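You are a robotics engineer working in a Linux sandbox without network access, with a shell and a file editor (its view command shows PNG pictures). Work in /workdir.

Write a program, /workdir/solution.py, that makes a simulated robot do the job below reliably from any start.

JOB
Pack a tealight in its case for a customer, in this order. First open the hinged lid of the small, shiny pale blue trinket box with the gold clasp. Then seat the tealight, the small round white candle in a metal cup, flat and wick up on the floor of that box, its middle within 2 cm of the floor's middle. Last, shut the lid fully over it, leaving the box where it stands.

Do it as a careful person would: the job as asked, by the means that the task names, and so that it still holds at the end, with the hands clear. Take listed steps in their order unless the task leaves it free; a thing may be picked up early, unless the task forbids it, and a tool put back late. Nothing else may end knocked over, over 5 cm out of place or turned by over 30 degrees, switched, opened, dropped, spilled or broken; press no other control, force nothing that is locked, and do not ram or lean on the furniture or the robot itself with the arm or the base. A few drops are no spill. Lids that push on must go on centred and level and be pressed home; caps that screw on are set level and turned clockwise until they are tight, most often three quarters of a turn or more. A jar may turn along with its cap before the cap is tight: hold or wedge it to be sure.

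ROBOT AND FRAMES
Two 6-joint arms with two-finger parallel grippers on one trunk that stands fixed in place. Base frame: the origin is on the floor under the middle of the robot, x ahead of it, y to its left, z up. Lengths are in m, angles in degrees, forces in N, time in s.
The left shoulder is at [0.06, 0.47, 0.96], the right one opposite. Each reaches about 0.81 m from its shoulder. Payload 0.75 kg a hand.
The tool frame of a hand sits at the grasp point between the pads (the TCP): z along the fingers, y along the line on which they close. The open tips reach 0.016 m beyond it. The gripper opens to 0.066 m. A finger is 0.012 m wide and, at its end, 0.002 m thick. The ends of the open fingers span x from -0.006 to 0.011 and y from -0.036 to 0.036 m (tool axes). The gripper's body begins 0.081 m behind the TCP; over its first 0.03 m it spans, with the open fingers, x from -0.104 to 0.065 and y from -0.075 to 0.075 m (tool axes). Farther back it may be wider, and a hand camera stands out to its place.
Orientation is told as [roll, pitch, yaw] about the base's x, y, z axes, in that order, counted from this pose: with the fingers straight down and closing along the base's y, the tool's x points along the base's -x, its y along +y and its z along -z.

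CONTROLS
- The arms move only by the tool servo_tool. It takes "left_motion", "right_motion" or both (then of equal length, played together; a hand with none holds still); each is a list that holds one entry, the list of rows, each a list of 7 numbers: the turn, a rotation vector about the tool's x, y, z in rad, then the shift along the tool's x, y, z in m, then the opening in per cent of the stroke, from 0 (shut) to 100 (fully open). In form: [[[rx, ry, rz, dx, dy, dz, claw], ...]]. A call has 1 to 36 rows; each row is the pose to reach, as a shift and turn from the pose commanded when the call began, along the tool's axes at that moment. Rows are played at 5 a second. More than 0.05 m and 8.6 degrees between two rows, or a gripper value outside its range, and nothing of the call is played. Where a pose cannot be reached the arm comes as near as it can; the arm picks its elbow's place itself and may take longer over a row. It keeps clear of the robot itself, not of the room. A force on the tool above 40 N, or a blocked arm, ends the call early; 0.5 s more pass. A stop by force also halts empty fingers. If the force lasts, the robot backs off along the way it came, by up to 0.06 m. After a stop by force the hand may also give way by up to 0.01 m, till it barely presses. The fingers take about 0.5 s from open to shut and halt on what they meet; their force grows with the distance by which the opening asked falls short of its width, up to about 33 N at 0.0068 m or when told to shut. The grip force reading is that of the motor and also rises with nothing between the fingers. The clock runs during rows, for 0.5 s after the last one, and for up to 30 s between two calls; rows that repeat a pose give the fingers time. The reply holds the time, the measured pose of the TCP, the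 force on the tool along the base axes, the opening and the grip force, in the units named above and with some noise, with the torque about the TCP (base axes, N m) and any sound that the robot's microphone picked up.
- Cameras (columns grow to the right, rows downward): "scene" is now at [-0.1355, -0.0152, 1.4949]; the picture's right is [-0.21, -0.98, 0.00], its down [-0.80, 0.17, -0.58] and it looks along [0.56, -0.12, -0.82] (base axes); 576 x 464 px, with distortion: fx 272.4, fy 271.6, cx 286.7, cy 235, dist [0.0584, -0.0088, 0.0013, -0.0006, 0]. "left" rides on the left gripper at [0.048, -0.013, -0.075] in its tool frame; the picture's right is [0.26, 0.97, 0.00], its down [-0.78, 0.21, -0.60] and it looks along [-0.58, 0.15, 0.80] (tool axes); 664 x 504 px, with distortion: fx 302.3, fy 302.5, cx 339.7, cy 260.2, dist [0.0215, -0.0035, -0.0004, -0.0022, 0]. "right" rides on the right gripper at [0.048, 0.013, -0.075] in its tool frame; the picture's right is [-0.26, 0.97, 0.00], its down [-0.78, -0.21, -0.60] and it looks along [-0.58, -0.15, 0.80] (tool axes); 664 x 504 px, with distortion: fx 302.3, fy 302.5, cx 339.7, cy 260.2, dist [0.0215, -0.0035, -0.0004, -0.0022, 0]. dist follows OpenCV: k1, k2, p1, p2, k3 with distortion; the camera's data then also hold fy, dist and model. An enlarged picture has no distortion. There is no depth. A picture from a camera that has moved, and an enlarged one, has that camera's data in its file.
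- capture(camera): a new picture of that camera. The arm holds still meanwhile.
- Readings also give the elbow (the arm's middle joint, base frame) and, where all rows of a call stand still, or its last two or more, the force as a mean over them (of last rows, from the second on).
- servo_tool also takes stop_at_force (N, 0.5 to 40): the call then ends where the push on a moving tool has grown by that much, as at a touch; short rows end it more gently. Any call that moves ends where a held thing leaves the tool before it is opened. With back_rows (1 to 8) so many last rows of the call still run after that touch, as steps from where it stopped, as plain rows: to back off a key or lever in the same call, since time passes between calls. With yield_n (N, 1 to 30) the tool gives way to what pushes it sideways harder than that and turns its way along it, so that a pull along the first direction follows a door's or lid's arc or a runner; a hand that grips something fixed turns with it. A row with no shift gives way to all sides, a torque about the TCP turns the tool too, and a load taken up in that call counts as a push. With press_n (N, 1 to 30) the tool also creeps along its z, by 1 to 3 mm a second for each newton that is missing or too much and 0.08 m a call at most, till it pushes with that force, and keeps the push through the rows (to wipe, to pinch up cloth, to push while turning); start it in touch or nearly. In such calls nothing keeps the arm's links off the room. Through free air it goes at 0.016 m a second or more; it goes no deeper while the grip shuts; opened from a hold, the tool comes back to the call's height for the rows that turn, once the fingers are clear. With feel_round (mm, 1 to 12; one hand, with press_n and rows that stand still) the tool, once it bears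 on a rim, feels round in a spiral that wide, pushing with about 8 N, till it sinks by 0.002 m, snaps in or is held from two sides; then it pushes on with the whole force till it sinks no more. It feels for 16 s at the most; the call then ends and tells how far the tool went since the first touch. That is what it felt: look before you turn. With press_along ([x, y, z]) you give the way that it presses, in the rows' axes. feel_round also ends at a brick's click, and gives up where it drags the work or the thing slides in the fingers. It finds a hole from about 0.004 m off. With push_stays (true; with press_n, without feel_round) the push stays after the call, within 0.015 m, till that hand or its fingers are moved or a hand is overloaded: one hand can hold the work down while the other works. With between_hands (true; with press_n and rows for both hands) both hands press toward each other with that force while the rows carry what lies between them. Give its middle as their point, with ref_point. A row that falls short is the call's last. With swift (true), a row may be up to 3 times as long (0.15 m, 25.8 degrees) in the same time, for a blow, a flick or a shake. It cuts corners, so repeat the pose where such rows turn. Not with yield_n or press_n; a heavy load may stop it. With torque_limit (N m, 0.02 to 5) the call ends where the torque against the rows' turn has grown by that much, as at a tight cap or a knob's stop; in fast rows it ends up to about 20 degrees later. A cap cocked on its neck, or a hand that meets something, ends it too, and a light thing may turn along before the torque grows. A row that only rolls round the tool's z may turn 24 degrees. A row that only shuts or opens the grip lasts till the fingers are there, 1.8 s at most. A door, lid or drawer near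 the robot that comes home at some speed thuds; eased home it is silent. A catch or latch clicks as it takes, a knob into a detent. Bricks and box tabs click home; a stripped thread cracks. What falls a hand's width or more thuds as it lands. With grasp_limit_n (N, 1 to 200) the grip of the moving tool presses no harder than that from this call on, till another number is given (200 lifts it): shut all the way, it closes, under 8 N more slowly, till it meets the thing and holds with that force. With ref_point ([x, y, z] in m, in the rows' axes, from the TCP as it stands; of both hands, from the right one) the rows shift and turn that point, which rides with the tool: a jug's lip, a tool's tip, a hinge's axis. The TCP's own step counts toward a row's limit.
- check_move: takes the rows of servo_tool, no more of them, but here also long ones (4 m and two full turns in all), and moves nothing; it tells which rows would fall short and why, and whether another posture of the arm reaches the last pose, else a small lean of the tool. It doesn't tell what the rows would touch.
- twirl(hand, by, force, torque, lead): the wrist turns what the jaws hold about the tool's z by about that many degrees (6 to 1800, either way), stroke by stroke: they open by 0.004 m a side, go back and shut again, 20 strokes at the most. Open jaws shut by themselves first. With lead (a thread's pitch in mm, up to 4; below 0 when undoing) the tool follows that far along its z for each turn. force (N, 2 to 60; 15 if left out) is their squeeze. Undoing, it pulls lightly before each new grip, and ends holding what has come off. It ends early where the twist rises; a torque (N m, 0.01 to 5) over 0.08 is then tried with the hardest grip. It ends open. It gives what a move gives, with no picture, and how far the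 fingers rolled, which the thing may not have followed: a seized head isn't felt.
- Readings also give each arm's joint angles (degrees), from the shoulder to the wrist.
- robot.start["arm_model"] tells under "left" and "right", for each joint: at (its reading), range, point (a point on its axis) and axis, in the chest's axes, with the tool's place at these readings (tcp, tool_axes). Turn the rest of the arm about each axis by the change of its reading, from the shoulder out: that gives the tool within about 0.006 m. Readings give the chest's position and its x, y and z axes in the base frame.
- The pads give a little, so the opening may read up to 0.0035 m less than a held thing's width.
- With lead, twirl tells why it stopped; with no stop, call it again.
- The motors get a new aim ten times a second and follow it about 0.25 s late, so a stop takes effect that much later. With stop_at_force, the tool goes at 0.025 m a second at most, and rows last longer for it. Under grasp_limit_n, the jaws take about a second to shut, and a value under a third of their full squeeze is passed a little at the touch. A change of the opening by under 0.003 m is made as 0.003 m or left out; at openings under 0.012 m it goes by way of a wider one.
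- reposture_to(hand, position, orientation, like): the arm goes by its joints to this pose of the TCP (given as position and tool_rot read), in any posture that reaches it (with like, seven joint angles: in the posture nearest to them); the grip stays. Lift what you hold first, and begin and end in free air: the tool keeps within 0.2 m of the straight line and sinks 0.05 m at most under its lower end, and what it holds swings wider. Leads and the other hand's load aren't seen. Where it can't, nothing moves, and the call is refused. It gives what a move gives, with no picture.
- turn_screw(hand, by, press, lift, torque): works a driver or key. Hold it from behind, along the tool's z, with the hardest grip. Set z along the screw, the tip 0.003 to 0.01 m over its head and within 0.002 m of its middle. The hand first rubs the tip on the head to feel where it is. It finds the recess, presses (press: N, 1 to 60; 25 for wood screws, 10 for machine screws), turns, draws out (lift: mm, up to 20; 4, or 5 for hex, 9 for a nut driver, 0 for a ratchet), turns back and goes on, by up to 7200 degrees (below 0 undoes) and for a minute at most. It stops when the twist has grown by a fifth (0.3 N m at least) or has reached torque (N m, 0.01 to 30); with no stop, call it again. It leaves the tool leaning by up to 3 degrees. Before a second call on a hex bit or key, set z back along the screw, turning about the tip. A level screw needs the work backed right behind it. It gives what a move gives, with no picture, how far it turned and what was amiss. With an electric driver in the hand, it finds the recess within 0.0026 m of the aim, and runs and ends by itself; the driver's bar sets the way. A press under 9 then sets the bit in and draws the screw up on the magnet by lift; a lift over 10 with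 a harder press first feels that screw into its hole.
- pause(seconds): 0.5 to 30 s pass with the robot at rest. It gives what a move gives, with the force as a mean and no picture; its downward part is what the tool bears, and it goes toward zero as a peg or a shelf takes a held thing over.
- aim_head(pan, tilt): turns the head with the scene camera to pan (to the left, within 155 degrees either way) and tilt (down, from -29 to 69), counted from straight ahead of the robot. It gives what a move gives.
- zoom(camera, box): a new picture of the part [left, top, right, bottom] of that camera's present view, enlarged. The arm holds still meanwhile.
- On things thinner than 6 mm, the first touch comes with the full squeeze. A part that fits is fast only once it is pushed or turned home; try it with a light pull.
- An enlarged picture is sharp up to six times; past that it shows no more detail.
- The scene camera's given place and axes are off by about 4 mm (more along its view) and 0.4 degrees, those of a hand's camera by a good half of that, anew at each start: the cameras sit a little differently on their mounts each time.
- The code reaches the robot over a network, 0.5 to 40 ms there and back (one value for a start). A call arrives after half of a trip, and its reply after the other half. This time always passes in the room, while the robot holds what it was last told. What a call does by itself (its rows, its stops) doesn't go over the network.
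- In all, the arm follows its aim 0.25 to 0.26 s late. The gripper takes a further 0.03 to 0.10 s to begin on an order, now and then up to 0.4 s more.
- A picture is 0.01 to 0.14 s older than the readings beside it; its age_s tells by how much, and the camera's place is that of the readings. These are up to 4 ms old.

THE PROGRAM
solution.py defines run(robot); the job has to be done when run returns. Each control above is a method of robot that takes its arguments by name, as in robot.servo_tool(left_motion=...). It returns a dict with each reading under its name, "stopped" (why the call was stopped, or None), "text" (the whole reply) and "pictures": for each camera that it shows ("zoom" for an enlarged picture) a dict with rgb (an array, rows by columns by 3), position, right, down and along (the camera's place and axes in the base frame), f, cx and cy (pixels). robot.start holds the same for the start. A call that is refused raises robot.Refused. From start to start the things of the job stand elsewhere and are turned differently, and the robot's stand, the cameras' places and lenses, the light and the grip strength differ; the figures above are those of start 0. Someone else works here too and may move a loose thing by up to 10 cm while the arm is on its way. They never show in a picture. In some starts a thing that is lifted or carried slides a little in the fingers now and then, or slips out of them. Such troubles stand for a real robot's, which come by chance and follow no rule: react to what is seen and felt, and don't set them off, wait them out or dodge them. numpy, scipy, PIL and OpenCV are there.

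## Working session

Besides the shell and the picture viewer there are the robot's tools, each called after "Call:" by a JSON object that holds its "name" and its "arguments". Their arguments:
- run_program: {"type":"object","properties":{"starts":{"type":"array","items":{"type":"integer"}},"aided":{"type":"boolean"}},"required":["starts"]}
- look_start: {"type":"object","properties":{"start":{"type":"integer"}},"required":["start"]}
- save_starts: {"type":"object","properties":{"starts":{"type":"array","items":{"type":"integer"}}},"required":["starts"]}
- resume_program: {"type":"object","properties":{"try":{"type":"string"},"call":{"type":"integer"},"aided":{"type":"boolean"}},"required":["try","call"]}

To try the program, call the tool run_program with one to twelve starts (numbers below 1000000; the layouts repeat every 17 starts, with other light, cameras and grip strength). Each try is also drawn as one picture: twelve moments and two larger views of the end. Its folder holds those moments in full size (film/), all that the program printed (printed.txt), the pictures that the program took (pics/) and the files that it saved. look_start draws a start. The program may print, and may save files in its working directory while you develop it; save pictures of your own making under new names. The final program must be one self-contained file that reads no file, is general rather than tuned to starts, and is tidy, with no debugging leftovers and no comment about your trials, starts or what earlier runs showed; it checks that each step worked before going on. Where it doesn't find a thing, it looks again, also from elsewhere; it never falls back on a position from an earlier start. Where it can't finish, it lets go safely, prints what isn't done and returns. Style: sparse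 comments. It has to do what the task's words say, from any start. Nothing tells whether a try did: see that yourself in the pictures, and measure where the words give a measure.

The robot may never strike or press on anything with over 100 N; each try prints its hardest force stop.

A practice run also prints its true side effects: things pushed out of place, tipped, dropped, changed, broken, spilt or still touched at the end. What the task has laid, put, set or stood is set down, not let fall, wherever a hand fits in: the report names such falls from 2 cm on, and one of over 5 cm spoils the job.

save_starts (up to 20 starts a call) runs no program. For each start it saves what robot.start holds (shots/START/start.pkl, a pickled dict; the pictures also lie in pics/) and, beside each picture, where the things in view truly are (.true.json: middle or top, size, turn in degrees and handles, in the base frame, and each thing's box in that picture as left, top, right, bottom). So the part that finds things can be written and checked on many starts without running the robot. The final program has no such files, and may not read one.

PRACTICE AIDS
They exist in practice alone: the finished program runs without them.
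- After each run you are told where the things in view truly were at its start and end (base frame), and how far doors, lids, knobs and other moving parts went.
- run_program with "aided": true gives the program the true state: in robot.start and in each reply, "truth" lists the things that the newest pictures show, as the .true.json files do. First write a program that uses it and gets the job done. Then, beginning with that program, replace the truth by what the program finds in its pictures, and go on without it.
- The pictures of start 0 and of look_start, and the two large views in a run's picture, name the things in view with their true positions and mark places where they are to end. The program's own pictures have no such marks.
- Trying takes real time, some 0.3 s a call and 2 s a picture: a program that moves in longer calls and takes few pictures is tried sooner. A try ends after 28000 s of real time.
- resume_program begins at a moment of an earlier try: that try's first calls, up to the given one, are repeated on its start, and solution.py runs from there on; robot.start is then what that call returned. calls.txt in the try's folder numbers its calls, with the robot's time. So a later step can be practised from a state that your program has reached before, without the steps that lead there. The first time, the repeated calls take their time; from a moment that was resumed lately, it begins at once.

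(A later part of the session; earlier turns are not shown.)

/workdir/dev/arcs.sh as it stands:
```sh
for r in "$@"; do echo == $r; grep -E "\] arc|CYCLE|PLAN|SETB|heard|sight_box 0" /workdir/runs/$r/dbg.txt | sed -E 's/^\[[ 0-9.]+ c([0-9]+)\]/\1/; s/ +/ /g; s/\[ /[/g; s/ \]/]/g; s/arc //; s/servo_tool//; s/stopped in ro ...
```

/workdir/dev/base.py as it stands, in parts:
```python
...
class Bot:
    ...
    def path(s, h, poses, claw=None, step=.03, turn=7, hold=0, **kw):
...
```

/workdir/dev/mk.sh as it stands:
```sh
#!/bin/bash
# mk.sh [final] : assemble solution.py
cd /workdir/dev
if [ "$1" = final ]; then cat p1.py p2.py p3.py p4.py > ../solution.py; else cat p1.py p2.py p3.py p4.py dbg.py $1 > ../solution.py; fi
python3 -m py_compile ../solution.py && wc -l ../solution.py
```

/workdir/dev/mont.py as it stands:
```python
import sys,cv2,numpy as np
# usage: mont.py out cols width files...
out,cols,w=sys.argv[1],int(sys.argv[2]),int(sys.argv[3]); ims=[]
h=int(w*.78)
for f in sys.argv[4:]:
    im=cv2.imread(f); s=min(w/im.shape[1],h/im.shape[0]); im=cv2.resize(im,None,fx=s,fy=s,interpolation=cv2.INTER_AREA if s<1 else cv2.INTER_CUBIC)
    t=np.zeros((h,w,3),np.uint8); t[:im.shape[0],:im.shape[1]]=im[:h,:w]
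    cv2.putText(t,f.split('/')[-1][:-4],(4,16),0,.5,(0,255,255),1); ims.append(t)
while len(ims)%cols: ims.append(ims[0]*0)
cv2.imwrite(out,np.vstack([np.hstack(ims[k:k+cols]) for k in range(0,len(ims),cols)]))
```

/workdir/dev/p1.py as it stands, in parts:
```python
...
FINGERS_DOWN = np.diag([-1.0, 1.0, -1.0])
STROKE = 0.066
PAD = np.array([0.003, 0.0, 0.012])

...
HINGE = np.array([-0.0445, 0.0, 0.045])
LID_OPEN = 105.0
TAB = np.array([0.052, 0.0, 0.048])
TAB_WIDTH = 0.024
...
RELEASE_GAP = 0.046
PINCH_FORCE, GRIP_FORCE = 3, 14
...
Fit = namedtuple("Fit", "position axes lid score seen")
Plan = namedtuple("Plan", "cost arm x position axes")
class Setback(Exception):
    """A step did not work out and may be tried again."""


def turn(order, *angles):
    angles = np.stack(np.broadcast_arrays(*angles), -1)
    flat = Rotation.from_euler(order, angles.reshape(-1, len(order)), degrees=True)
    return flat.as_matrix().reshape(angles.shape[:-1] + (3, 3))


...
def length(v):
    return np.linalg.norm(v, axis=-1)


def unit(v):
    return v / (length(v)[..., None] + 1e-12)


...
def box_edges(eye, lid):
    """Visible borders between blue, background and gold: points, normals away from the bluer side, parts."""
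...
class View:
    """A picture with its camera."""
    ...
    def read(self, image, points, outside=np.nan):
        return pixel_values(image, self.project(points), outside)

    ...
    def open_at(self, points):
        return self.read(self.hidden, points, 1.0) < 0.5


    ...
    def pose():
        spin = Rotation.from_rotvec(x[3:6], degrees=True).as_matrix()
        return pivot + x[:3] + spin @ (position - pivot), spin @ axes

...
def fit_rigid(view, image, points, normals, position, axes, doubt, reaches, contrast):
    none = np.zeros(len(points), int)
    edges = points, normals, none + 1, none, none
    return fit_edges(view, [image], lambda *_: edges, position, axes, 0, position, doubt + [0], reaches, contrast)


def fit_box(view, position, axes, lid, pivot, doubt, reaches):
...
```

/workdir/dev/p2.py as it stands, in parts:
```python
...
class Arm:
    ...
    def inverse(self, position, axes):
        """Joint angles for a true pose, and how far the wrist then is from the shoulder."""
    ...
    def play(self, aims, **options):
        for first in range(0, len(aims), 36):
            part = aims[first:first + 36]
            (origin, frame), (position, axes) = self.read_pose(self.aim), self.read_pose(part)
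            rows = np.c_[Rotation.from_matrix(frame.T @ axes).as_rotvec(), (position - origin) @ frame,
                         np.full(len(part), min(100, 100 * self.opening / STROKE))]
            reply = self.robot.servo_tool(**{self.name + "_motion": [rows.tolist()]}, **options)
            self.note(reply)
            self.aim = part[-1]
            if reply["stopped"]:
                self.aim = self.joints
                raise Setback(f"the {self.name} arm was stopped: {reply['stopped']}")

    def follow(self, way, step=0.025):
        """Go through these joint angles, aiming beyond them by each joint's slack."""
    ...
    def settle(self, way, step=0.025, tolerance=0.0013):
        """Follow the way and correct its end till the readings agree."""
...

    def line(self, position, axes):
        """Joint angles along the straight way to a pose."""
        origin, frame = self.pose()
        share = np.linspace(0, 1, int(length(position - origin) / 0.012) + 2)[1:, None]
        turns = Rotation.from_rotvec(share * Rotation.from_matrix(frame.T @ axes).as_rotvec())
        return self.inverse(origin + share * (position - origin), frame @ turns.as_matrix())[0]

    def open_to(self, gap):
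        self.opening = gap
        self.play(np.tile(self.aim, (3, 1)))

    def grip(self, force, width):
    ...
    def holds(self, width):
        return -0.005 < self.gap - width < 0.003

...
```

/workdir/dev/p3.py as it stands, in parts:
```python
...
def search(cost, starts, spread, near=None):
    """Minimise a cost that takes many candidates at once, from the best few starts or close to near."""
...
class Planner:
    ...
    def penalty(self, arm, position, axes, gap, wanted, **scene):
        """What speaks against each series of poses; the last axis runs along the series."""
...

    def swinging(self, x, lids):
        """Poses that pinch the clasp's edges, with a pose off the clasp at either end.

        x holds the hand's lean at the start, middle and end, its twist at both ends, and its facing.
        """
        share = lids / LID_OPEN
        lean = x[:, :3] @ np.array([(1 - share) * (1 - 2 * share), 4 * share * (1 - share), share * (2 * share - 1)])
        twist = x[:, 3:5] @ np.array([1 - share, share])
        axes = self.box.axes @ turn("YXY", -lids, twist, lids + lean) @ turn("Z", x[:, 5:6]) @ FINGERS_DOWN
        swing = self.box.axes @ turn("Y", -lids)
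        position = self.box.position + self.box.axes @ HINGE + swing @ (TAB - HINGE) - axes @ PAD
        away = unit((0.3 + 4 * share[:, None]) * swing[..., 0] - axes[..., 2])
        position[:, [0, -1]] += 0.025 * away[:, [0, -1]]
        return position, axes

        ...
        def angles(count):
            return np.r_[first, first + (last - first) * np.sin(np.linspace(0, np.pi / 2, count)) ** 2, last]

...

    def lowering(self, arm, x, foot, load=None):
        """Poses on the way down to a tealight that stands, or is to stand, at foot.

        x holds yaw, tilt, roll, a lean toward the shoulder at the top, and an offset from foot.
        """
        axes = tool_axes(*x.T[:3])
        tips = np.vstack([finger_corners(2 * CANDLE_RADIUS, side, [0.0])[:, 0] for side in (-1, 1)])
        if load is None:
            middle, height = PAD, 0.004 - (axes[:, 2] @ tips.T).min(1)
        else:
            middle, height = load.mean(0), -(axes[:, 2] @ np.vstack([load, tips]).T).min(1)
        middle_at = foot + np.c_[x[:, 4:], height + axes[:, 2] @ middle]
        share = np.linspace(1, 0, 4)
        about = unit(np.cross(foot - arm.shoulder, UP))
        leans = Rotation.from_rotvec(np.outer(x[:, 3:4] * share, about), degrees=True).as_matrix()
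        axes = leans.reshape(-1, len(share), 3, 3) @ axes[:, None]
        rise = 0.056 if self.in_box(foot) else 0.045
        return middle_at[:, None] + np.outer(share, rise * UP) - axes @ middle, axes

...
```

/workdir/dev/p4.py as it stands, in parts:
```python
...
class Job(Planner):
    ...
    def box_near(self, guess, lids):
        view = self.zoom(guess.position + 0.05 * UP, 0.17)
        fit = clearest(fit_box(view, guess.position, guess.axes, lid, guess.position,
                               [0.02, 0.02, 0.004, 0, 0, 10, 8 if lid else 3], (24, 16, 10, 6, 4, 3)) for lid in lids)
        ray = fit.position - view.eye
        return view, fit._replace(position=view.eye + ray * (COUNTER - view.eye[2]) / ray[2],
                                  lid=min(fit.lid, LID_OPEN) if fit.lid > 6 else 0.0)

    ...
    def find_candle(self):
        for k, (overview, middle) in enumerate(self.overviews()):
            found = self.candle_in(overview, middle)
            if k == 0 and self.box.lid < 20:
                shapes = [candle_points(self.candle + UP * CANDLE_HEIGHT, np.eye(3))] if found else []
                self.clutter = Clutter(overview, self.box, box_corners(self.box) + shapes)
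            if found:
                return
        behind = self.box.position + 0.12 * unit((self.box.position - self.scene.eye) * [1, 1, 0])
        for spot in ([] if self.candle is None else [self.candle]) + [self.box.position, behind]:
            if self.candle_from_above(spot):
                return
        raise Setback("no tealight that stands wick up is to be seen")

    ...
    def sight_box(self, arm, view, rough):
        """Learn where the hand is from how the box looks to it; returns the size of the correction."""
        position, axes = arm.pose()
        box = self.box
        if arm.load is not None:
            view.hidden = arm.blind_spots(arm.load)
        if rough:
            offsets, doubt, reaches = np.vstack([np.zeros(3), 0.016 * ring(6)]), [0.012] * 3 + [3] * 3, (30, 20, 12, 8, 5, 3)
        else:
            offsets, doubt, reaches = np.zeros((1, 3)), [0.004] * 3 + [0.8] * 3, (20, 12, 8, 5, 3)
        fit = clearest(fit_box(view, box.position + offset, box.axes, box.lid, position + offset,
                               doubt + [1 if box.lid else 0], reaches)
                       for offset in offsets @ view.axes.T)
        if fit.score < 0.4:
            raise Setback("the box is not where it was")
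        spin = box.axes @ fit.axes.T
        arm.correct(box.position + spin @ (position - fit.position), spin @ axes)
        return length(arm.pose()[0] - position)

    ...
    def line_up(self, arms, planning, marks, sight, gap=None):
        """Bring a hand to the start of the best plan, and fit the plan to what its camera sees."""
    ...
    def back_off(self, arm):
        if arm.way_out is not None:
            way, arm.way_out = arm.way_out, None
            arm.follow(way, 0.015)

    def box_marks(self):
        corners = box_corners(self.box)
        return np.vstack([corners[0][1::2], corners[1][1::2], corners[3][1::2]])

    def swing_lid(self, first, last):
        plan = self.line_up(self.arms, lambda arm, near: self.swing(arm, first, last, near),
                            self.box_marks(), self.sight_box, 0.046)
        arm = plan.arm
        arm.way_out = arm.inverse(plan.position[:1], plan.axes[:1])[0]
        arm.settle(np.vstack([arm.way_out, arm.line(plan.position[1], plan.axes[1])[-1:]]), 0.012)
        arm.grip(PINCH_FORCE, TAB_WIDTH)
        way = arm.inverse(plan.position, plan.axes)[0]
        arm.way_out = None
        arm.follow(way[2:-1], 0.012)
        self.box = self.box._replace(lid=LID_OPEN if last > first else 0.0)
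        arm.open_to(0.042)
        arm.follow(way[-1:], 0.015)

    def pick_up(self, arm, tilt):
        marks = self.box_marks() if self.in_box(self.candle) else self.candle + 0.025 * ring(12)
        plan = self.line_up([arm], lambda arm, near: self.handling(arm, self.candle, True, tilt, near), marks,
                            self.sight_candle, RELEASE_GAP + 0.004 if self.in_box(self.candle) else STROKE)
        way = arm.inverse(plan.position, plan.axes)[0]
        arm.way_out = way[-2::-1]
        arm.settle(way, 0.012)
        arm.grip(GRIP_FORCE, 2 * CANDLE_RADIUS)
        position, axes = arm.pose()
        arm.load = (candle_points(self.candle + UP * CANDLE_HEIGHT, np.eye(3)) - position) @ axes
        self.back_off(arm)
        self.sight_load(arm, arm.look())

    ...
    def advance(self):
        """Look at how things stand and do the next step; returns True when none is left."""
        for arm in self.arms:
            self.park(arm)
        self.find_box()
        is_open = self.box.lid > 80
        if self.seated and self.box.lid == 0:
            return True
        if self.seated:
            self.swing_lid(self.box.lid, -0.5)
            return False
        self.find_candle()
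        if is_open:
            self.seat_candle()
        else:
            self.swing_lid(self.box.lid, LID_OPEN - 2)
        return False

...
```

Call:
{"name": "run_program", "arguments": {"starts": [1,4,2], "aided": true}}

```text
start 1: the program ran to its end; ended at 180 s after 106 calls; force stops 0; side effects: none; picture: runs/015_start1/film.png
truly, at the start (base frame, m): blue trinket box lid middle [0.457, -0.035, 0.971], turned to -0.0 degrees (shut 0.0, open 105.0); tealight middle [0.584, 0.269, 0.928], turned -102.0 degrees; blue trinket box middle [0.457, -0.035, 0.942], turned -107.0 degrees
truly, at the end (base frame, m): blue trinket box lid middle [0.463, -0.037, 0.971], turned to -0.0 degrees (shut 0.0, open 105.0); tealight middle [0.584, 0.269, 0.928], turned -102.0 degrees; trinket blue top [0.463, -0.037, 0.925], turned -108.0 degrees
truly, parts that move: blue trinket box lid turns from 0 (shut) to 105 (open) degrees: -0 at the start, -0 to 105 on the way, -0 at the end; purple gift box lid turns from 0 (shut) to 115 (open) degrees: 0.1 at the start, 0.1 to 0.1 on the way, 0.1 at the end; spray bottle trigger turns from 0 (shut) to 20 (open) degrees: -0 at the start, -0 to -0 on the way, -0 at the end

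start 4: the program ran to its end; ended at 164 s after 103 calls; force stops 0; side effects: none; picture: runs/015_start4/film.png
truly, at the start (base frame, m): blue trinket box lid middle [0.429, 0.05, 0.971], turned to -0.0 degrees (shut 0.0, open 105.0); tealight middle [0.347, 0.192, 0.928], turned -44.0 degrees; purple gift box lid middle [0.561, 0.17, 1.036], turned to 0.1 degrees (shut 0.0, open 115.0); blue trinket box middle [0.429, 0.05, 0.942], turned 172.0 degrees; gift box middle [0.567, 0.17, 0.977], turned -90.0 degrees; sponge middle [0.57, -0.3, 0.936]; orange-handled panda mug middle [0.579, 0.345, 0.96], turned -90.0 degrees; water jug middle [0.65, -0.56, 1.005], turned 110.0 degrees; spray bottle trigger middle [0.693, -0.33, 1.145], turned to -0.0 degrees (shut 0.0, open 20.0)
truly, at the end (base frame, m): blue trinket box lid middle [0.425, 0.045, 0.971], turned to -0.0 degrees (shut 0.0, open 105.0); tealight middle [0.347, 0.192, 0.928], turned -44.0 degrees; orange-handled panda mug middle [0.579, 0.345, 0.96], turned -90.0 degrees; sponge middle [0.57, -0.3, 0.936]; water jug middle [0.65, -0.56, 1.005], turned 110.0 degrees; artificial tulip middle [0.586, 0.766, 0.935], turned -90.0 degrees; purple gift box lid middle [0.561, 0.17, 1.036], turned to 0.1 degrees (shut 0.0, open 115.0); spray bottle trigger middle [0.693, -0.33, 1.145], turned to -0.0 degrees (shut 0.0, open 20.0); gift box middle [0.567, 0.17, 0.977], turned -90.0 degrees
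truly, parts that move: blue trinket box lid turns from 0 (shut) to 105 (open) degrees: -0 at the start, -0 to 105 on the way, -0 at the end; purple gift box lid turns from 0 (shut) to 115 (open) degrees: 0.1 at the start, 0.1 to 0.1 on the way, 0.1 at the end; spray bottle trigger turns from 0 (shut) to 20 (open) degrees: -0 at the start, -0 to -0 on the way, -0 at the end

start 2: the program ran to its end; ended at 166 s after 99 calls; force stops 0; side effects: none; picture: runs/015_start2/film.png
truly, at the start (base frame, m): blue trinket box lid middle [0.409, -0.07, 0.971], turned to -0.0 degrees (shut 0.0, open 105.0); tealight middle [0.408, 0.28, 0.928], turned -149.0 degrees; blue trinket box middle [0.409, -0.07, 0.942], turned 144.0 degrees; purple gift box lid middle [0.658, 0.17, 1.036], turned to 0.1 degrees (shut 0.0, open 115.0); gift box middle [0.664, 0.17, 0.977], turned -90.0 degrees
truly, at the end (base frame, m): blue trinket box lid middle [0.401, -0.074, 0.971], turned to -0.0 degrees (shut 0.0, open 105.0); tealight middle [0.408, 0.28, 0.928], turned -149.0 degrees; orange-handled panda mug middle [0.676, 0.345, 0.96], turned -90.0 degrees
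truly, parts that move: blue trinket box lid turns from 0 (shut) to 105 (open) degrees: -0 at the start, -0 to 105 on the way, -0 at the end; purple gift box lid turns from 0 (shut) to 115 (open) degrees: 0.1 at the start, 0.1 to 0.1 on the way, 0.1 at the end
```

```bash
bash /workdir/dev/arcs.sh 015_start1 015_start4 015_start2 | sed -E 's/fit [-0-9]+\/[0-9.]+ //; s/\. / /g; s/\.\]/]/g; s/sight_box 0 [0-9.\/]+ lid//'
```

```text
== 015_start1
9 CYCLE 0.052 0.012
14  0.0 1.5 r shift [-2.1 0.6 -0.5] dq [1.3 0.2 0.2 -3.8 0.5 2.2]
14 PLAN right 3 [37.6 53.6 69.3 0.5 2.3 180] stretch 0.572
20 cmd 0 true 2 tab [1.6 0.1 10.4] u 51 box [-1 1 0] yaw 0 seen [-1 0 1] gap 24.1
22 cmd 26 true 22 tab [2.5 0.7 8.4] u 23 box [-2 1 0] yaw -1 seen [1 0 1] gap 24.1
24 cmd 49 true 46 tab [0.5 -0.4 9.2] u -9 box [-5 2 0] yaw -1 seen [-3 1 1] gap 24.1
26 cmd 73 true 72 tab [2.7 -0.8 12.9] u -41 box [-7 1 0] yaw -1 seen [-6 1 1] gap 24.1
28 cmd 103 true 103 tab [2.9 -0.2 13.3] u -82 box [-5 0 0] yaw -1 seen [-4 0 1] gap 24.1
39  100.1 1.2 l shift [-1 -4.2 0.1] dq [-0.8 0.3 -0.2 4.6 1.8 0.9]
39 PLAN left 3 [41.6 57.3 71.8 0 -0.9 180] stretch 0.571
45 cmd 100 true 105 tab [1.2 1.3 15.5] u -84 box [0 -1 0] yaw 1 seen [2 0 -0] gap 24.1
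47 cmd 75 true 80 tab [-3.4 1.8 14.7] u -52 box [-1 -1 0] yaw 1 seen [1 -2 2] gap 24.1
49 cmd 52 true 57 tab [-4.7 1.1 12.6] u -22 box [-1 -1 0] yaw 1 seen [-0 -2 4] gap 24.1
51 cmd 29 true 32 tab [-3 -1 9.2] u 11 box [-2 -1 0] yaw 1 seen [-1 -2 4] gap 23.3
53 cmd -0 true 5 tab [-6 0.6 4.3] u 45 box [-3 -1 0] yaw 1 seen [0 -0 3] gap 22.6
54 !!  None ['heard: thud']
58 CYCLE 0.0535 0.012
64  0.0 0.7 r shift [-2.1 -0.6 -0.7] dq [1.3 0.2 0.2 -3.9 0.4 2.2]
64 PLAN right 4 [41.9 57.1 71.6 -0.2 2.2 180] stretch 0.572
68 cmd 0 true 0 tab [0.6 0.2 12.2] u 48 box [0 0 0] yaw 0 seen [-0 0 1] gap 24.1
70 cmd 26 true 25 tab [0.4 -0.3 10.9] u 15 box [0 0 0] yaw -1 seen [2 -1 2] gap 24.1
72 cmd 49 true 49 tab [1.8 -0.6 14.4] u -14 box [-1 -0 0] yaw -1 seen [-3 0 1] gap 24.1
74 cmd 73 true 72 tab [2.5 -0.3 13.5] u -44 box [-2 0 0] yaw 0 seen [-2 -0 -1] gap 24.1
76 cmd 103 true 104 tab [3.1 -0.1 13.5] u -85 box [-2 0 0] yaw -1 seen [-1 0 0] gap 24.1
87  101.3 1.6 l shift [-2.4 -3.8 -0.5] dq [-0.9 0.4 -0.1 5.5 1.7 0.3]
87 PLAN left 4 [44.7 60.4 75.3 -0.7 -0.7 180] stretch 0.571
93 cmd 101 true 105 tab [1.4 1.6 12.3] u -87 box [-1 -1 0] yaw 1 seen [3 -1 1] gap 24.1
95 cmd 76 true 78 tab [2.6 1.7 11.1] u -54 box [0 -1 0] yaw 1 seen [2 -1 2] gap 24.1
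97 cmd 53 true 53 tab [6 1.7 8.7] u -20 box [0 -1 0] yaw 0 seen [-0 -2 3] gap 24.1
99 cmd 29 true 27 tab [6.2 0.4 8.7] u 12 box [1 -1 0] yaw -1 seen [2 -2 5] gap 24.1
101 cmd -0 true 1 tab [5.5 0.7 9.6] u 46 box [5 1 0] yaw -1 seen [5 -3 4] gap 24.1
102 !!  None ['heard: thud']
== 015_start4
9 CYCLE 0.052 0.012
14  0.0 0.9 l shift [5.6 -1.1 0.4] dq [1.5 0 -0.9 -5.1 -0.1 1.8]
14 PLAN left 3 [11 32 52.3 -1.4 0.2 180] stretch 0.572
19 cmd 0 true 0 tab [2.8 1.6 6.3] u 78 box [0 0 0] yaw 0 seen [1 -1 1] gap 24.0
21 cmd 26 true 25 tab [2.2 0.2 5.6] u 44 box [-1 -0 0] yaw 0 seen [1 0 3] gap 24.0
23 cmd 49 true 52 tab [-5.8 -0.1 5.5] u 8 box [-2 -0 0] yaw 0 seen [-0 1 3] gap 24.0
24 SETBACK the left arm was stopped:  4 (left hand): the held thing left the tool; 
25 cmd 73 true 65 tab [-9.6 0.1 8.1] u -13 box [-6 -2 0] yaw 0 seen [-4 -1 2] gap 22.1
26 SETBACK the left arm was stopped:  5 (left hand): the held thing left the tool; 
27 cmd 103 true 84 tab [-6.2 0.8 19.9] u -37 box [-6 -2 0] yaw 1 seen [-5 -2 1] gap 8.7
37  83.5 1.1 l shift [7.2 0.1 0.2] dq [1.6 -0.1 -0.5 -5.2 -0.3 1.5]
37 PLAN left 3 [12.7 34.1 52.8 -0.8 0.5 180] stretch 0.572
43 cmd 83 true 86 tab [1.9 -0.4 13.2] u -41 box [0 0 0] yaw 0 seen [1 0 0] gap 24.0
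45 cmd 62 true 66 tab [-6.7 -0.1 8.7] u -14 box [-0 1 0] yaw -1 seen [1 1 1] gap 24.0
47 cmd 43 true 47 tab [-0.4 0.8 8] u 15 box [-0 1 0] yaw -1 seen [2 1 2] gap 24.0
49 cmd 24 true 28 tab [1.7 -0.1 2] u 36 box [-0 1 0] yaw 0 seen [10 1 -1] gap 24.0
51 cmd -0 true 4 tab [-0.6 1.9 5.4] u 73 box [-1 2 0] yaw 0 seen [0 -0 -0] gap 24.0
52 !!  None ['heard: thud']
56 CYCLE 0.0535 0.012
62  0.0 1.4 l shift [7.2 -0.7 0.3] dq [1.5 -0.1 -0.4 -5.3 -0.3 1.6]
62 PLAN left 3 [13.3 33.2 53.3 -0.8 0.6 180] stretch 0.571
65 cmd 0 true -0 tab [2.2 0.8 11.6] u 77 box [0 0 0] yaw 1 seen [1 -1 0] gap 24.0
67 cmd 26 true 23 tab [3.1 -0.3 9.5] u 45 box [-1 -1 0] yaw 0 seen [2 -1 1] gap 24.0
69 cmd 49 true 47 tab [1.5 -0.1 9.9] u 11 box [-1 -0 0] yaw 0 seen [1 0 2] gap 24.0
71 cmd 73 true 73 tab [2.2 0.3 13.6] u -23 box [-0 1 0] yaw 0 seen [-0 -0 -1] gap 24.0
73 cmd 103 true 105 tab [2.8 -0.2 12.2] u -66 box [-1 -0 0] yaw 1 seen [-0 -1 1] gap 24.0
84  103.7 3.1 l shift [8 2.2 -1.3] dq [1.5 -0.3 -0.3 -5.8 -0.5 1.7]
84 PLAN left 3 [12.9 32.6 53.4 -0.4 1.2 180] stretch 0.571
90 cmd 104 true 105 tab [4.2 -0.2 12.6] u -67 box [0 0 0] yaw 0 seen [1 1 1] gap 24.0
92 cmd 78 true 78 tab [3 0.3 12] u -31 box [-1 -0 0] yaw 0 seen [1 0 -0] gap 24.0
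94 cmd 54 true 56 tab [2.5 -0.1 9.3] u 0 box [0 -1 0] yaw 0 seen [3 0 1] gap 24.0
96 cmd 30 true 33 tab [4.3 -0.5 8.5] u 32 box [2 -2 0] yaw 0 seen [6 -1 1] gap 24.0
98 cmd -0 true -0 tab [5.9 0.5 16] u 77 box [2 -2 0] yaw 0 seen [3 -2 -1] gap 24.0
== 015_start2
9 CYCLE 0.052 0.012
14  0.0 1.6 r shift [0.7 1.3 -0.1] dq [0.5 -0 -0 -1.4 0.2 -1.7]
14 PLAN right 6 [-16.8 -28.7 -41.3 -0.1 0.2 0] stretch 0.575
19 cmd 0 true -0 tab [4.1 0.4 8.8] u -106 box [0 0 0] yaw 1 seen [-1 0 0] gap 24.1
21 cmd 26 true 21 tab [4.1 0.4 9.3] u -91 box [-5 2 0] yaw 0 seen [-5 2 1] gap 24.0
23 cmd 49 true 44 tab [3.4 0.4 9.5] u -72 box [-6 2 0] yaw 0 seen [-6 3 -0] gap 24.0
25 cmd 73 true 71 tab [3.6 0.6 9.2] u -51 box [-7 1 0] yaw 1 seen [-5 2 1] gap 24.0
27 cmd 103 true 104 tab [6.7 0.3 8.5] u -27 box [-7 1 0] yaw 1 seen [-5 0 1] gap 24.1
39  105.2 0.7 r shift [-1.5 3.2 -0.5] dq [0.4 -0.2 0.3 -1.7 0.2 -2]
39 PLAN right 5 [-15.5 -30.6 -45 0.1 4.5 0] stretch 0.575
42 cmd 105 true 104 tab [1.6 -0.6 10.8] u -30 box [0 1 0] yaw -0 seen [0 1 1] gap 24.0
44 cmd 79 true 76 tab [0.2 -0.1 12.4] u -51 box [-1 1 0] yaw 0 seen [-1 1 -0] gap 24.0
46 cmd 55 true 50 tab [-0.4 -0.1 14.9] u -71 box [0 0 0] yaw 0 seen [-2 2 -0] gap 24.0
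48 cmd 30 true 23 tab [1 0.1 16.7] u -90 box [1 1 0] yaw 0 seen [-2 0 -0] gap 24.0
49 !!  None ['heard: thud']
50 cmd -0 true -0 tab [3.6 -0.1 11.7] u -105 box [4 0 0] yaw -0 seen [1 -0 -0] gap 24.0
55 CYCLE 0.0535 0.012
61  0.0 1.3 r shift [-0.6 4.5 -0.3] dq [0.3 -0.2 0.3 -1.8 0.2 -1.7]
61 PLAN right 5 [-17 -29 -41.2 0.2 -0.1 0] stretch 0.571
64 cmd 0 true 1 tab [4.2 -0 9.5] u -105 box [-1 0 0] yaw -0 seen [-2 -1 1] gap 23.8
66 cmd 26 true 24 tab [4.6 0.2 9.8] u -88 box [-1 2 0] yaw -0 seen [-1 1 1] gap 23.9
68 cmd 49 true 49 tab [4.4 0.3 10.1] u -68 box [-1 2 0] yaw 0 seen [-1 2 -0] gap 23.9
70 cmd 73 true 74 tab [5.3 0.5 10.7] u -48 box [-1 1 0] yaw 1 seen [1 2 0] gap 23.8
72 cmd 103 true 102 tab [6.3 -0.3 11.9] u -28 box [-7 3 0] yaw 0 seen [-5 2 0] gap 23.9
82  101.7 0.6 r shift [-2.9 6.6 1.5] dq [0.2 -0.1 0.2 -2.3 0.7 -1.6]
82 PLAN right 5 [-15 -23.6 -32.2 -0.5 -0.2 0] stretch 0.572
86 cmd 101 true 102 tab [2.4 0.1 11] u -20 box [0 0 0] yaw 0 seen [0 0 0] gap 23.9
88 cmd 76 true 76 tab [4.4 -0 12] u -41 box [0 0 0] yaw 0 seen [0 -0 0] gap 23.9
90 cmd 53 true 52 tab [5 0.3 11.4] u -61 box [0 0 0] yaw 0 seen [-1 -0 1] gap 24.0
92 cmd 29 true 27 tab [5.4 -0.2 11] u -82 box [0 0 0] yaw 0 seen [-1 -1 1] gap 23.9
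93 !!  None ['heard: thud']
94 cmd -0 true -0 tab [5.8 -0.1 11.1] u -105 box [2 0 0] yaw -0 seen [-1 -1 2] gap 24.0
```

```bash
cd /workdir/runs; sed -n '/c1[2-9]\]/p' 015_start4/dbg.txt | sed -E 's/ +/ /g' | cut -c1-170; sed -n '/c1[4-9]\]/p' 015_start1/dbg.txt | sed -E 's/ +/ /g'| cut -c1-170; cd ../dev; python3 mont.py /tmp/m.jpg 5 320 ../runs/015_start4/a0{19,21,23,25,27,65,67,69,71,73}*.jpg ../runs/015_start1/a0{45,47,49,51,53}*.jpg
```

```text
[ 13.8 c12] sight_box 1 0.88/124 lid 0.0 12.4 l shift [ 5.7 -1. 0.6] dq [ 1.5 -0. -0.9 -4.9 -0.1 1.8]
[ 19.5 c14] sight_box 0 0.84/73 lid 0.0 0.9 l shift [ 5.6 -1.1 0.4] dq [ 1.5 0. -0.9 -5.1 -0.1 1.8]
[ 19.5 c14] PLAN left 3 [ 11. 32. 52.3 -1.4 0.2 180. ] stretch 0.572
[ 21.4 c15] follow 0.012 miss [ 0.9 -0.1 2.5] z 982.8 dq [ 0. 0.1 -0.6 0.2 0.4 -0.1] gap 0.0461 F [2.4, -1.1, 4.8]
[ 22.3 c16] follow 0.012 miss [ 0.5 -1.1 2.1] z 982.5 dq [ 0. 0.1 -0.5 -0.1 0.2 -0.1] gap 0.0461 F [11.7, -11.1, 2.6]
[ 23.2 c17] follow 0.012 miss [-0.1 -0.1 -1.2] z 979.1 dq [ 0. 0.1 0.1 -0. -0.1 -0.1] gap 0.0461 F [16.6, -15.3, 4.8]
[ 26.1 c18] grip left 0.024 3.0
[ 26.1 c19] arc cmd 0 true 0 fit 1/0.75 tab [2.8 1.6 6.3] u 78 box [0. 0. 0.] yaw 0 seen [ 1. -1. 1.] gap 24.0
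[ 21.9 c14] sight_box 0 0.75/74 lid 0.0 1.5 r shift [-2.1 0.6 -0.5] dq [ 1.3 0.2 0.2 -3.8 0.5 2.2]
[ 21.9 c14] PLAN right 3 [ 37.6 53.6 69.3 0.5 2.3 180. ] stretch 0.572
[ 23.8 c15] follow 0.012 miss [-1.1 0.6 -0.7] z 978.6 dq [ 0.2 0.2 -0.2 -0.2 0.3 -0.2] gap 0.0459 F [-2.6, -1.3, 3.6]
[ 24.7 c16] follow 0.012 miss [-0.2 0.8 -1.6] z 977.7 dq [-0. 0.1 0. 0.2 -0.2 0.1] gap 0.0459 F [9.1, 26.4, 3.9]
[ 25.6 c17] follow 0.012 miss [-1. -0.4 -0.9] z 978.4 dq [-0. -0. 0. 0.3 0.2 -0.1] gap 0.0459 F [2.2, 9.0, -3.5]
[ 26.5 c18] follow 0.012 miss [ 0. -1.1 -0.7] z 978.6 dq [-0.1 -0. 0. 0.2 0.2 -0.4] gap 0.0459 F [-1.3, 1.5, -4.7]
[ 29.4 c19] grip right 0.0241 2.8
```

View /tmp/m.jpg

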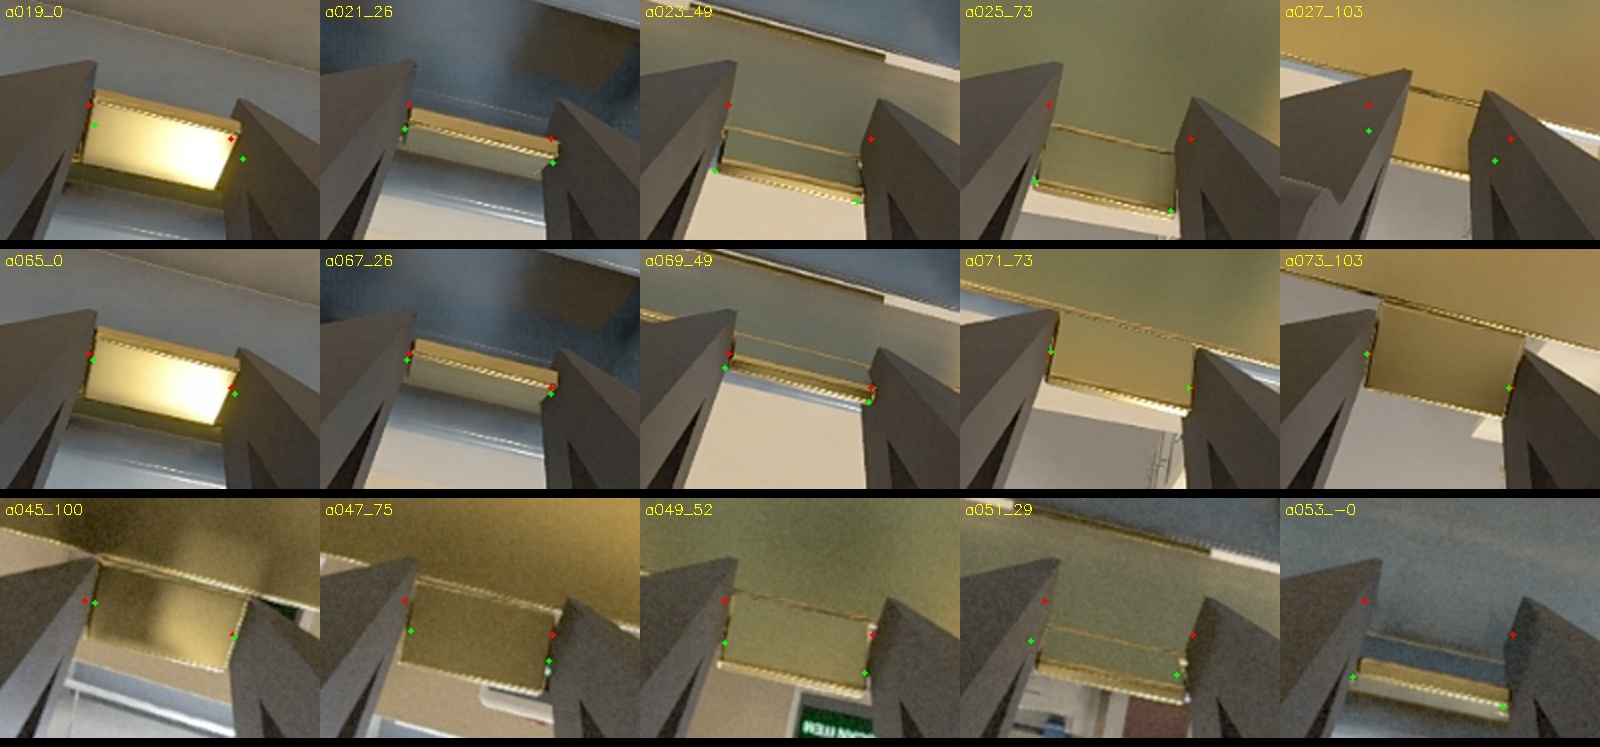

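```bash
cd /workdir/dev; cat > /tmp/lid.py <<'E'
import pickle,glob,os
exec(open('/workdir/dev/p1.py').read())
np.set_printoptions(suppress=True,precision=1,linewidth=200)
for run in sorted(glob.glob('/workdir/runs/01[0345]_*')):
    st,LOG=pickle.load(open(run+'/log.pkl','rb')); _,S=pickle.load(open(run+'/dbg.pkl','rb'))
    out=[]
    for tag,c,vd,hid,fits in S:
        if tag not in('box','scene'): continue
        o=LOG[c-1][2]; now=[t['now'] for t in o.get('truth',[]) if t['name']=='blue trinket box lid']
        fits=[Fit(*f) for n,f in fits if 'box' in n]
        if not now or now[0]<20 or not fits: continue
        f=clear=max(fits,key=lambda f:f.score)
        if f.score<.5: continue
        if tag=='scene': out.append(f'S{f.lid-now[0]:+.1f}'); continue
        if len(fits)<3: continue
        v=View(dict(rgb=vd['rgb'],position=vd['eye'],right=vd['axes'][:,0],down=vd['axes'][:,1],along=vd['axes'][:,2],f=vd['focal'][0],fy=vd['focal'][1],cx=vd['middle'][0],cy=vd['middle'][1],dist=vd['dist'])); v.hidden=hid.astype('f')
        g=fit_box(v,f.position,f.axes,f.lid,v.eye,[.012]*3+[3]*3+[4],(12,8,5,3))
        P,N,own=box_edges((v.eye-g.position)@g.axes,g.lid); s=v.open_at(g.position+P@g.axes.T)
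        out.append(f'({f.lid-now[0]:+.1f}>{g.lid-now[0]:+.1f} b{(s&(own==0)).sum()})')
    print(os.path.basename(run),' '.join(out))
E
python3 /tmp/lid.py
```

```text
010_start0 S+0.0 (-0.8>-2.4 b49) S+0.1 (-0.2>-0.8 b47)
010_start11 S-0.5 S-0.5 (-0.3>+0.5 b58) S-0.5 (-0.7>-1.1 b27)
010_start15 S-1.6 (-1.7>-2.0 b78) S-1.5 (-1.4>-2.0 b46)
010_start5 S+0.3 (-0.3>-1.8 b49) S+0.3 (+0.3>+0.3 b4)
013_start1 S-3.5 (-3.4>-3.5 b61) S-3.4 (-3.0>-2.7 b0)
013_start2 S+1.8 S+1.3 (+1.2>+1.3 b41) S+0.8 (+1.3>+2.0 b56)
013_start3 S-0.4 (-0.3>+1.1 b63) S-0.4 (-0.5>-1.4 b50)
013_start4 
013_start6 S-0.7 (-0.7>-1.0 b74) S-0.7 (-0.7>+0.2 b86)
013_start7 S-0.4 (-0.4>+0.1 b39) S-0.3 (-0.5>-0.8 b0)
014_start1 S-0.9 (-1.0>-1.4 b35) S-4.1 (-3.7>-3.4 b0)
014_start2 S-0.1 (+0.1>+0.6 b21) S-0.4 (-0.3>+0.1 b19) S-0.5
014_start4 S-1.4 (-1.5>-2.5 b44) S-0.3 (-0.3>-0.6 b39)
015_start1 S-3.1 (-2.8>-2.3 b0) S-3.8 (-3.7>-3.2 b1)
015_start2 S+0.4 (+0.2>+0.6 b19) S-0.4 (-0.4>-0.6 b61)
015_start4 S-0.6 (-0.7>-1.5 b51) S-1.4 (-1.4>-1.8 b49)
```

```bash
cd /workdir/dev; python3 - <<'E'
def sub(path, old, new):
    s=open(path).read(); assert s.count(old)==1,(path,old,s.count(old)); open(path,'w').write(s.replace(old,new))
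sub('p1.py',"PAD = np.array([0.003, 0.0, 0.012])","PAD = np.array([0.003, 0.0, 0.0125])")
sub('p1.py',"TAB = np.array([0.052, 0.0, 0.048])","TAB = np.array([0.0537, 0.0, 0.048])")
sub('p1.py','''    """A step did not work out and may be tried again."""
''','''    """A step did not work out and may be tried again."""


class Slip(Setback):
    """What was held has left the pads."""
''')
sub('p2.py','''                raise Setback(f"the {self.name} arm was stopped: {reply['stopped']}")''','''                raise (Slip if "left the tool" in reply["stopped"] else Setback)(reply["stopped"])''')
s=open('p2.py').read()
old=s[s.index("    def line(self"):s.index("    def open_to(")]
open('p2.py','w').write(s.replace(old,''))
s=open('p3.py').read()
old=s[s.index("    def swinging(self"):s.index("    def lowering(")]
new='''    def off_clasp(self, lids, axes):
        """The step that takes the fingers clear of the clasp."""
        outward = (self.box.axes @ turn("Y", -lids))[..., 0]
        return 0.025 * unit((0.3 + 4 * lids[:, None] / LID_OPEN) * outward - axes[..., 2])

    def swinging(self, x, lids):
        """Poses that pinch the clasp's edges, with a pose off the clasp at either end.

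        x holds the hand's lean at the start, middle and end, its twist at both ends, and its facing.
        """
        lids = np.r_[lids[0], lids, lids[-1]]
        share = lids / LID_OPEN
        lean = x[:, :3] @ np.array([(1 - share) * (1 - 2 * share), 4 * share * (1 - share), share * (2 * share - 1)])
        twist = x[:, 3:5] @ np.array([1 - share, share])
        axes = self.box.axes @ turn("YXY", -lids, twist, lids + lean) @ turn("Z", x[:, 5:6]) @ FINGERS_DOWN
        position = self.box.position + (HINGE + turn("Y", -lids) @ (TAB - HINGE)) @ self.box.axes.T - axes @ PAD
        position[:, [0, -1]] += self.off_clasp(lids, axes)[:, [0, -1]]
        return position, axes

    def swing(self, arm, lids, near=None):
        """How to carry the lid by its clasp through these angles."""
        few = np.linspace(lids[0], lids[-1], 7)
        wanted = np.r_[0.009, np.full(len(few), 0.003), 0.009]

        def cost(x):
            manner = (((x[:, 3:5] / 4) ** 2).sum(1) + ((x[:, 0] - x[:, 2] - 30) / 40) ** 2
                      + ((x[:, 0] - 15) / 25) ** 2 + ((x[:, 0] - 2 * x[:, 1] + x[:, 2]) / 15) ** 2 + 3 * (x[:, 5] == 0))
            return manner + self.penalty(arm, *self.swinging(x, few), TAB_WIDTH + 0.006, wanted,
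                                         lid=np.r_[few[0], few, few[-1]])

        starts = [(a, (a + b) / 2, b, twist, twist, facing) for a in range(-30, 50, 15) for b in range(-50, 70, 22)
                  for twist in (-8, 8) for facing in (0, 180)]
        value, x = search(cost, starts, np.array([7, 7, 7, 4, 4, 0]), near)
        return Plan(value, arm, x, *(series[0] for series in self.swinging(x[None], lids)))

'''
open('p3.py','w').write(s.replace(old,new))
s=open('p4.py').read()
old=s[s.index("    def swing_lid(self"):s.index("    def pick_up(")]
new='''    def swing_lid(self, last):
        lids = self.box.lid + (last - self.box.lid) * np.sin(np.linspace(0, np.pi / 2, 34)) ** 2
        if last < self.box.lid:
            lids = np.r_[lids[lids > 12], np.arange(min(12, self.box.lid), last - 0.1, -0.75)]
        plan = self.line_up(self.arms, lambda arm, near: self.swing(arm, lids, near),
                            self.box_marks(), self.sight_box, RELEASE_GAP)
        arm = plan.arm
        way = arm.inverse(plan.position, plan.axes)[0]
        arm.way_out = way[:1]
        arm.settle(way[:2], 0.012)
        arm.grip(PINCH_FORCE, TAB_WIDTH)
        reached = 0
        while reached < len(lids) - 1:
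            try:
                arm.follow(way[reached + 2:-1], 0.012)
                reached = len(lids) - 1
            except Slip:
                reached = max(reached + 1, length(plan.position[1:-1] - arm.pose()[0]).argmin())
                if not arm.holds(TAB_WIDTH):
                    raise
            finally:
                position, axes = arm.pose()
                self.box = self.box._replace(lid=max(lids[reached], 0.0))
                arm.way_out = arm.inverse(position + self.off_clasp(lids[[reached]], axes), axes)[0]
        arm.open_to(0.042)
        self.back_off(arm)

'''
s=s.replace(old,new)
s=s.replace("self.swing_lid(self.box.lid, -0.5)","self.swing_lid(-1.5)").replace("self.swing_lid(self.box.lid, LID_OPEN - 2)","self.swing_lid(LID_OPEN)")
s=s.replace('''                                  lid=min(fit.lid, LID_OPEN) if fit.lid > 6 else 0.0)''','''                                  lid=0.0 if fit.lid < 6 else LID_OPEN if fit.lid > LID_OPEN - 7 else fit.lid)''')
s=s.replace("doubt + [1 if box.lid else 0]","doubt + [0]")
s=s.replace("if k == 0 and self.box.lid < 20:","if k == 0 and (self.box.lid == 0 or self.clutter is None):")
open('p4.py','w').write(s)
E
bash mk.sh
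```

```text
1201 ../solution.py
```

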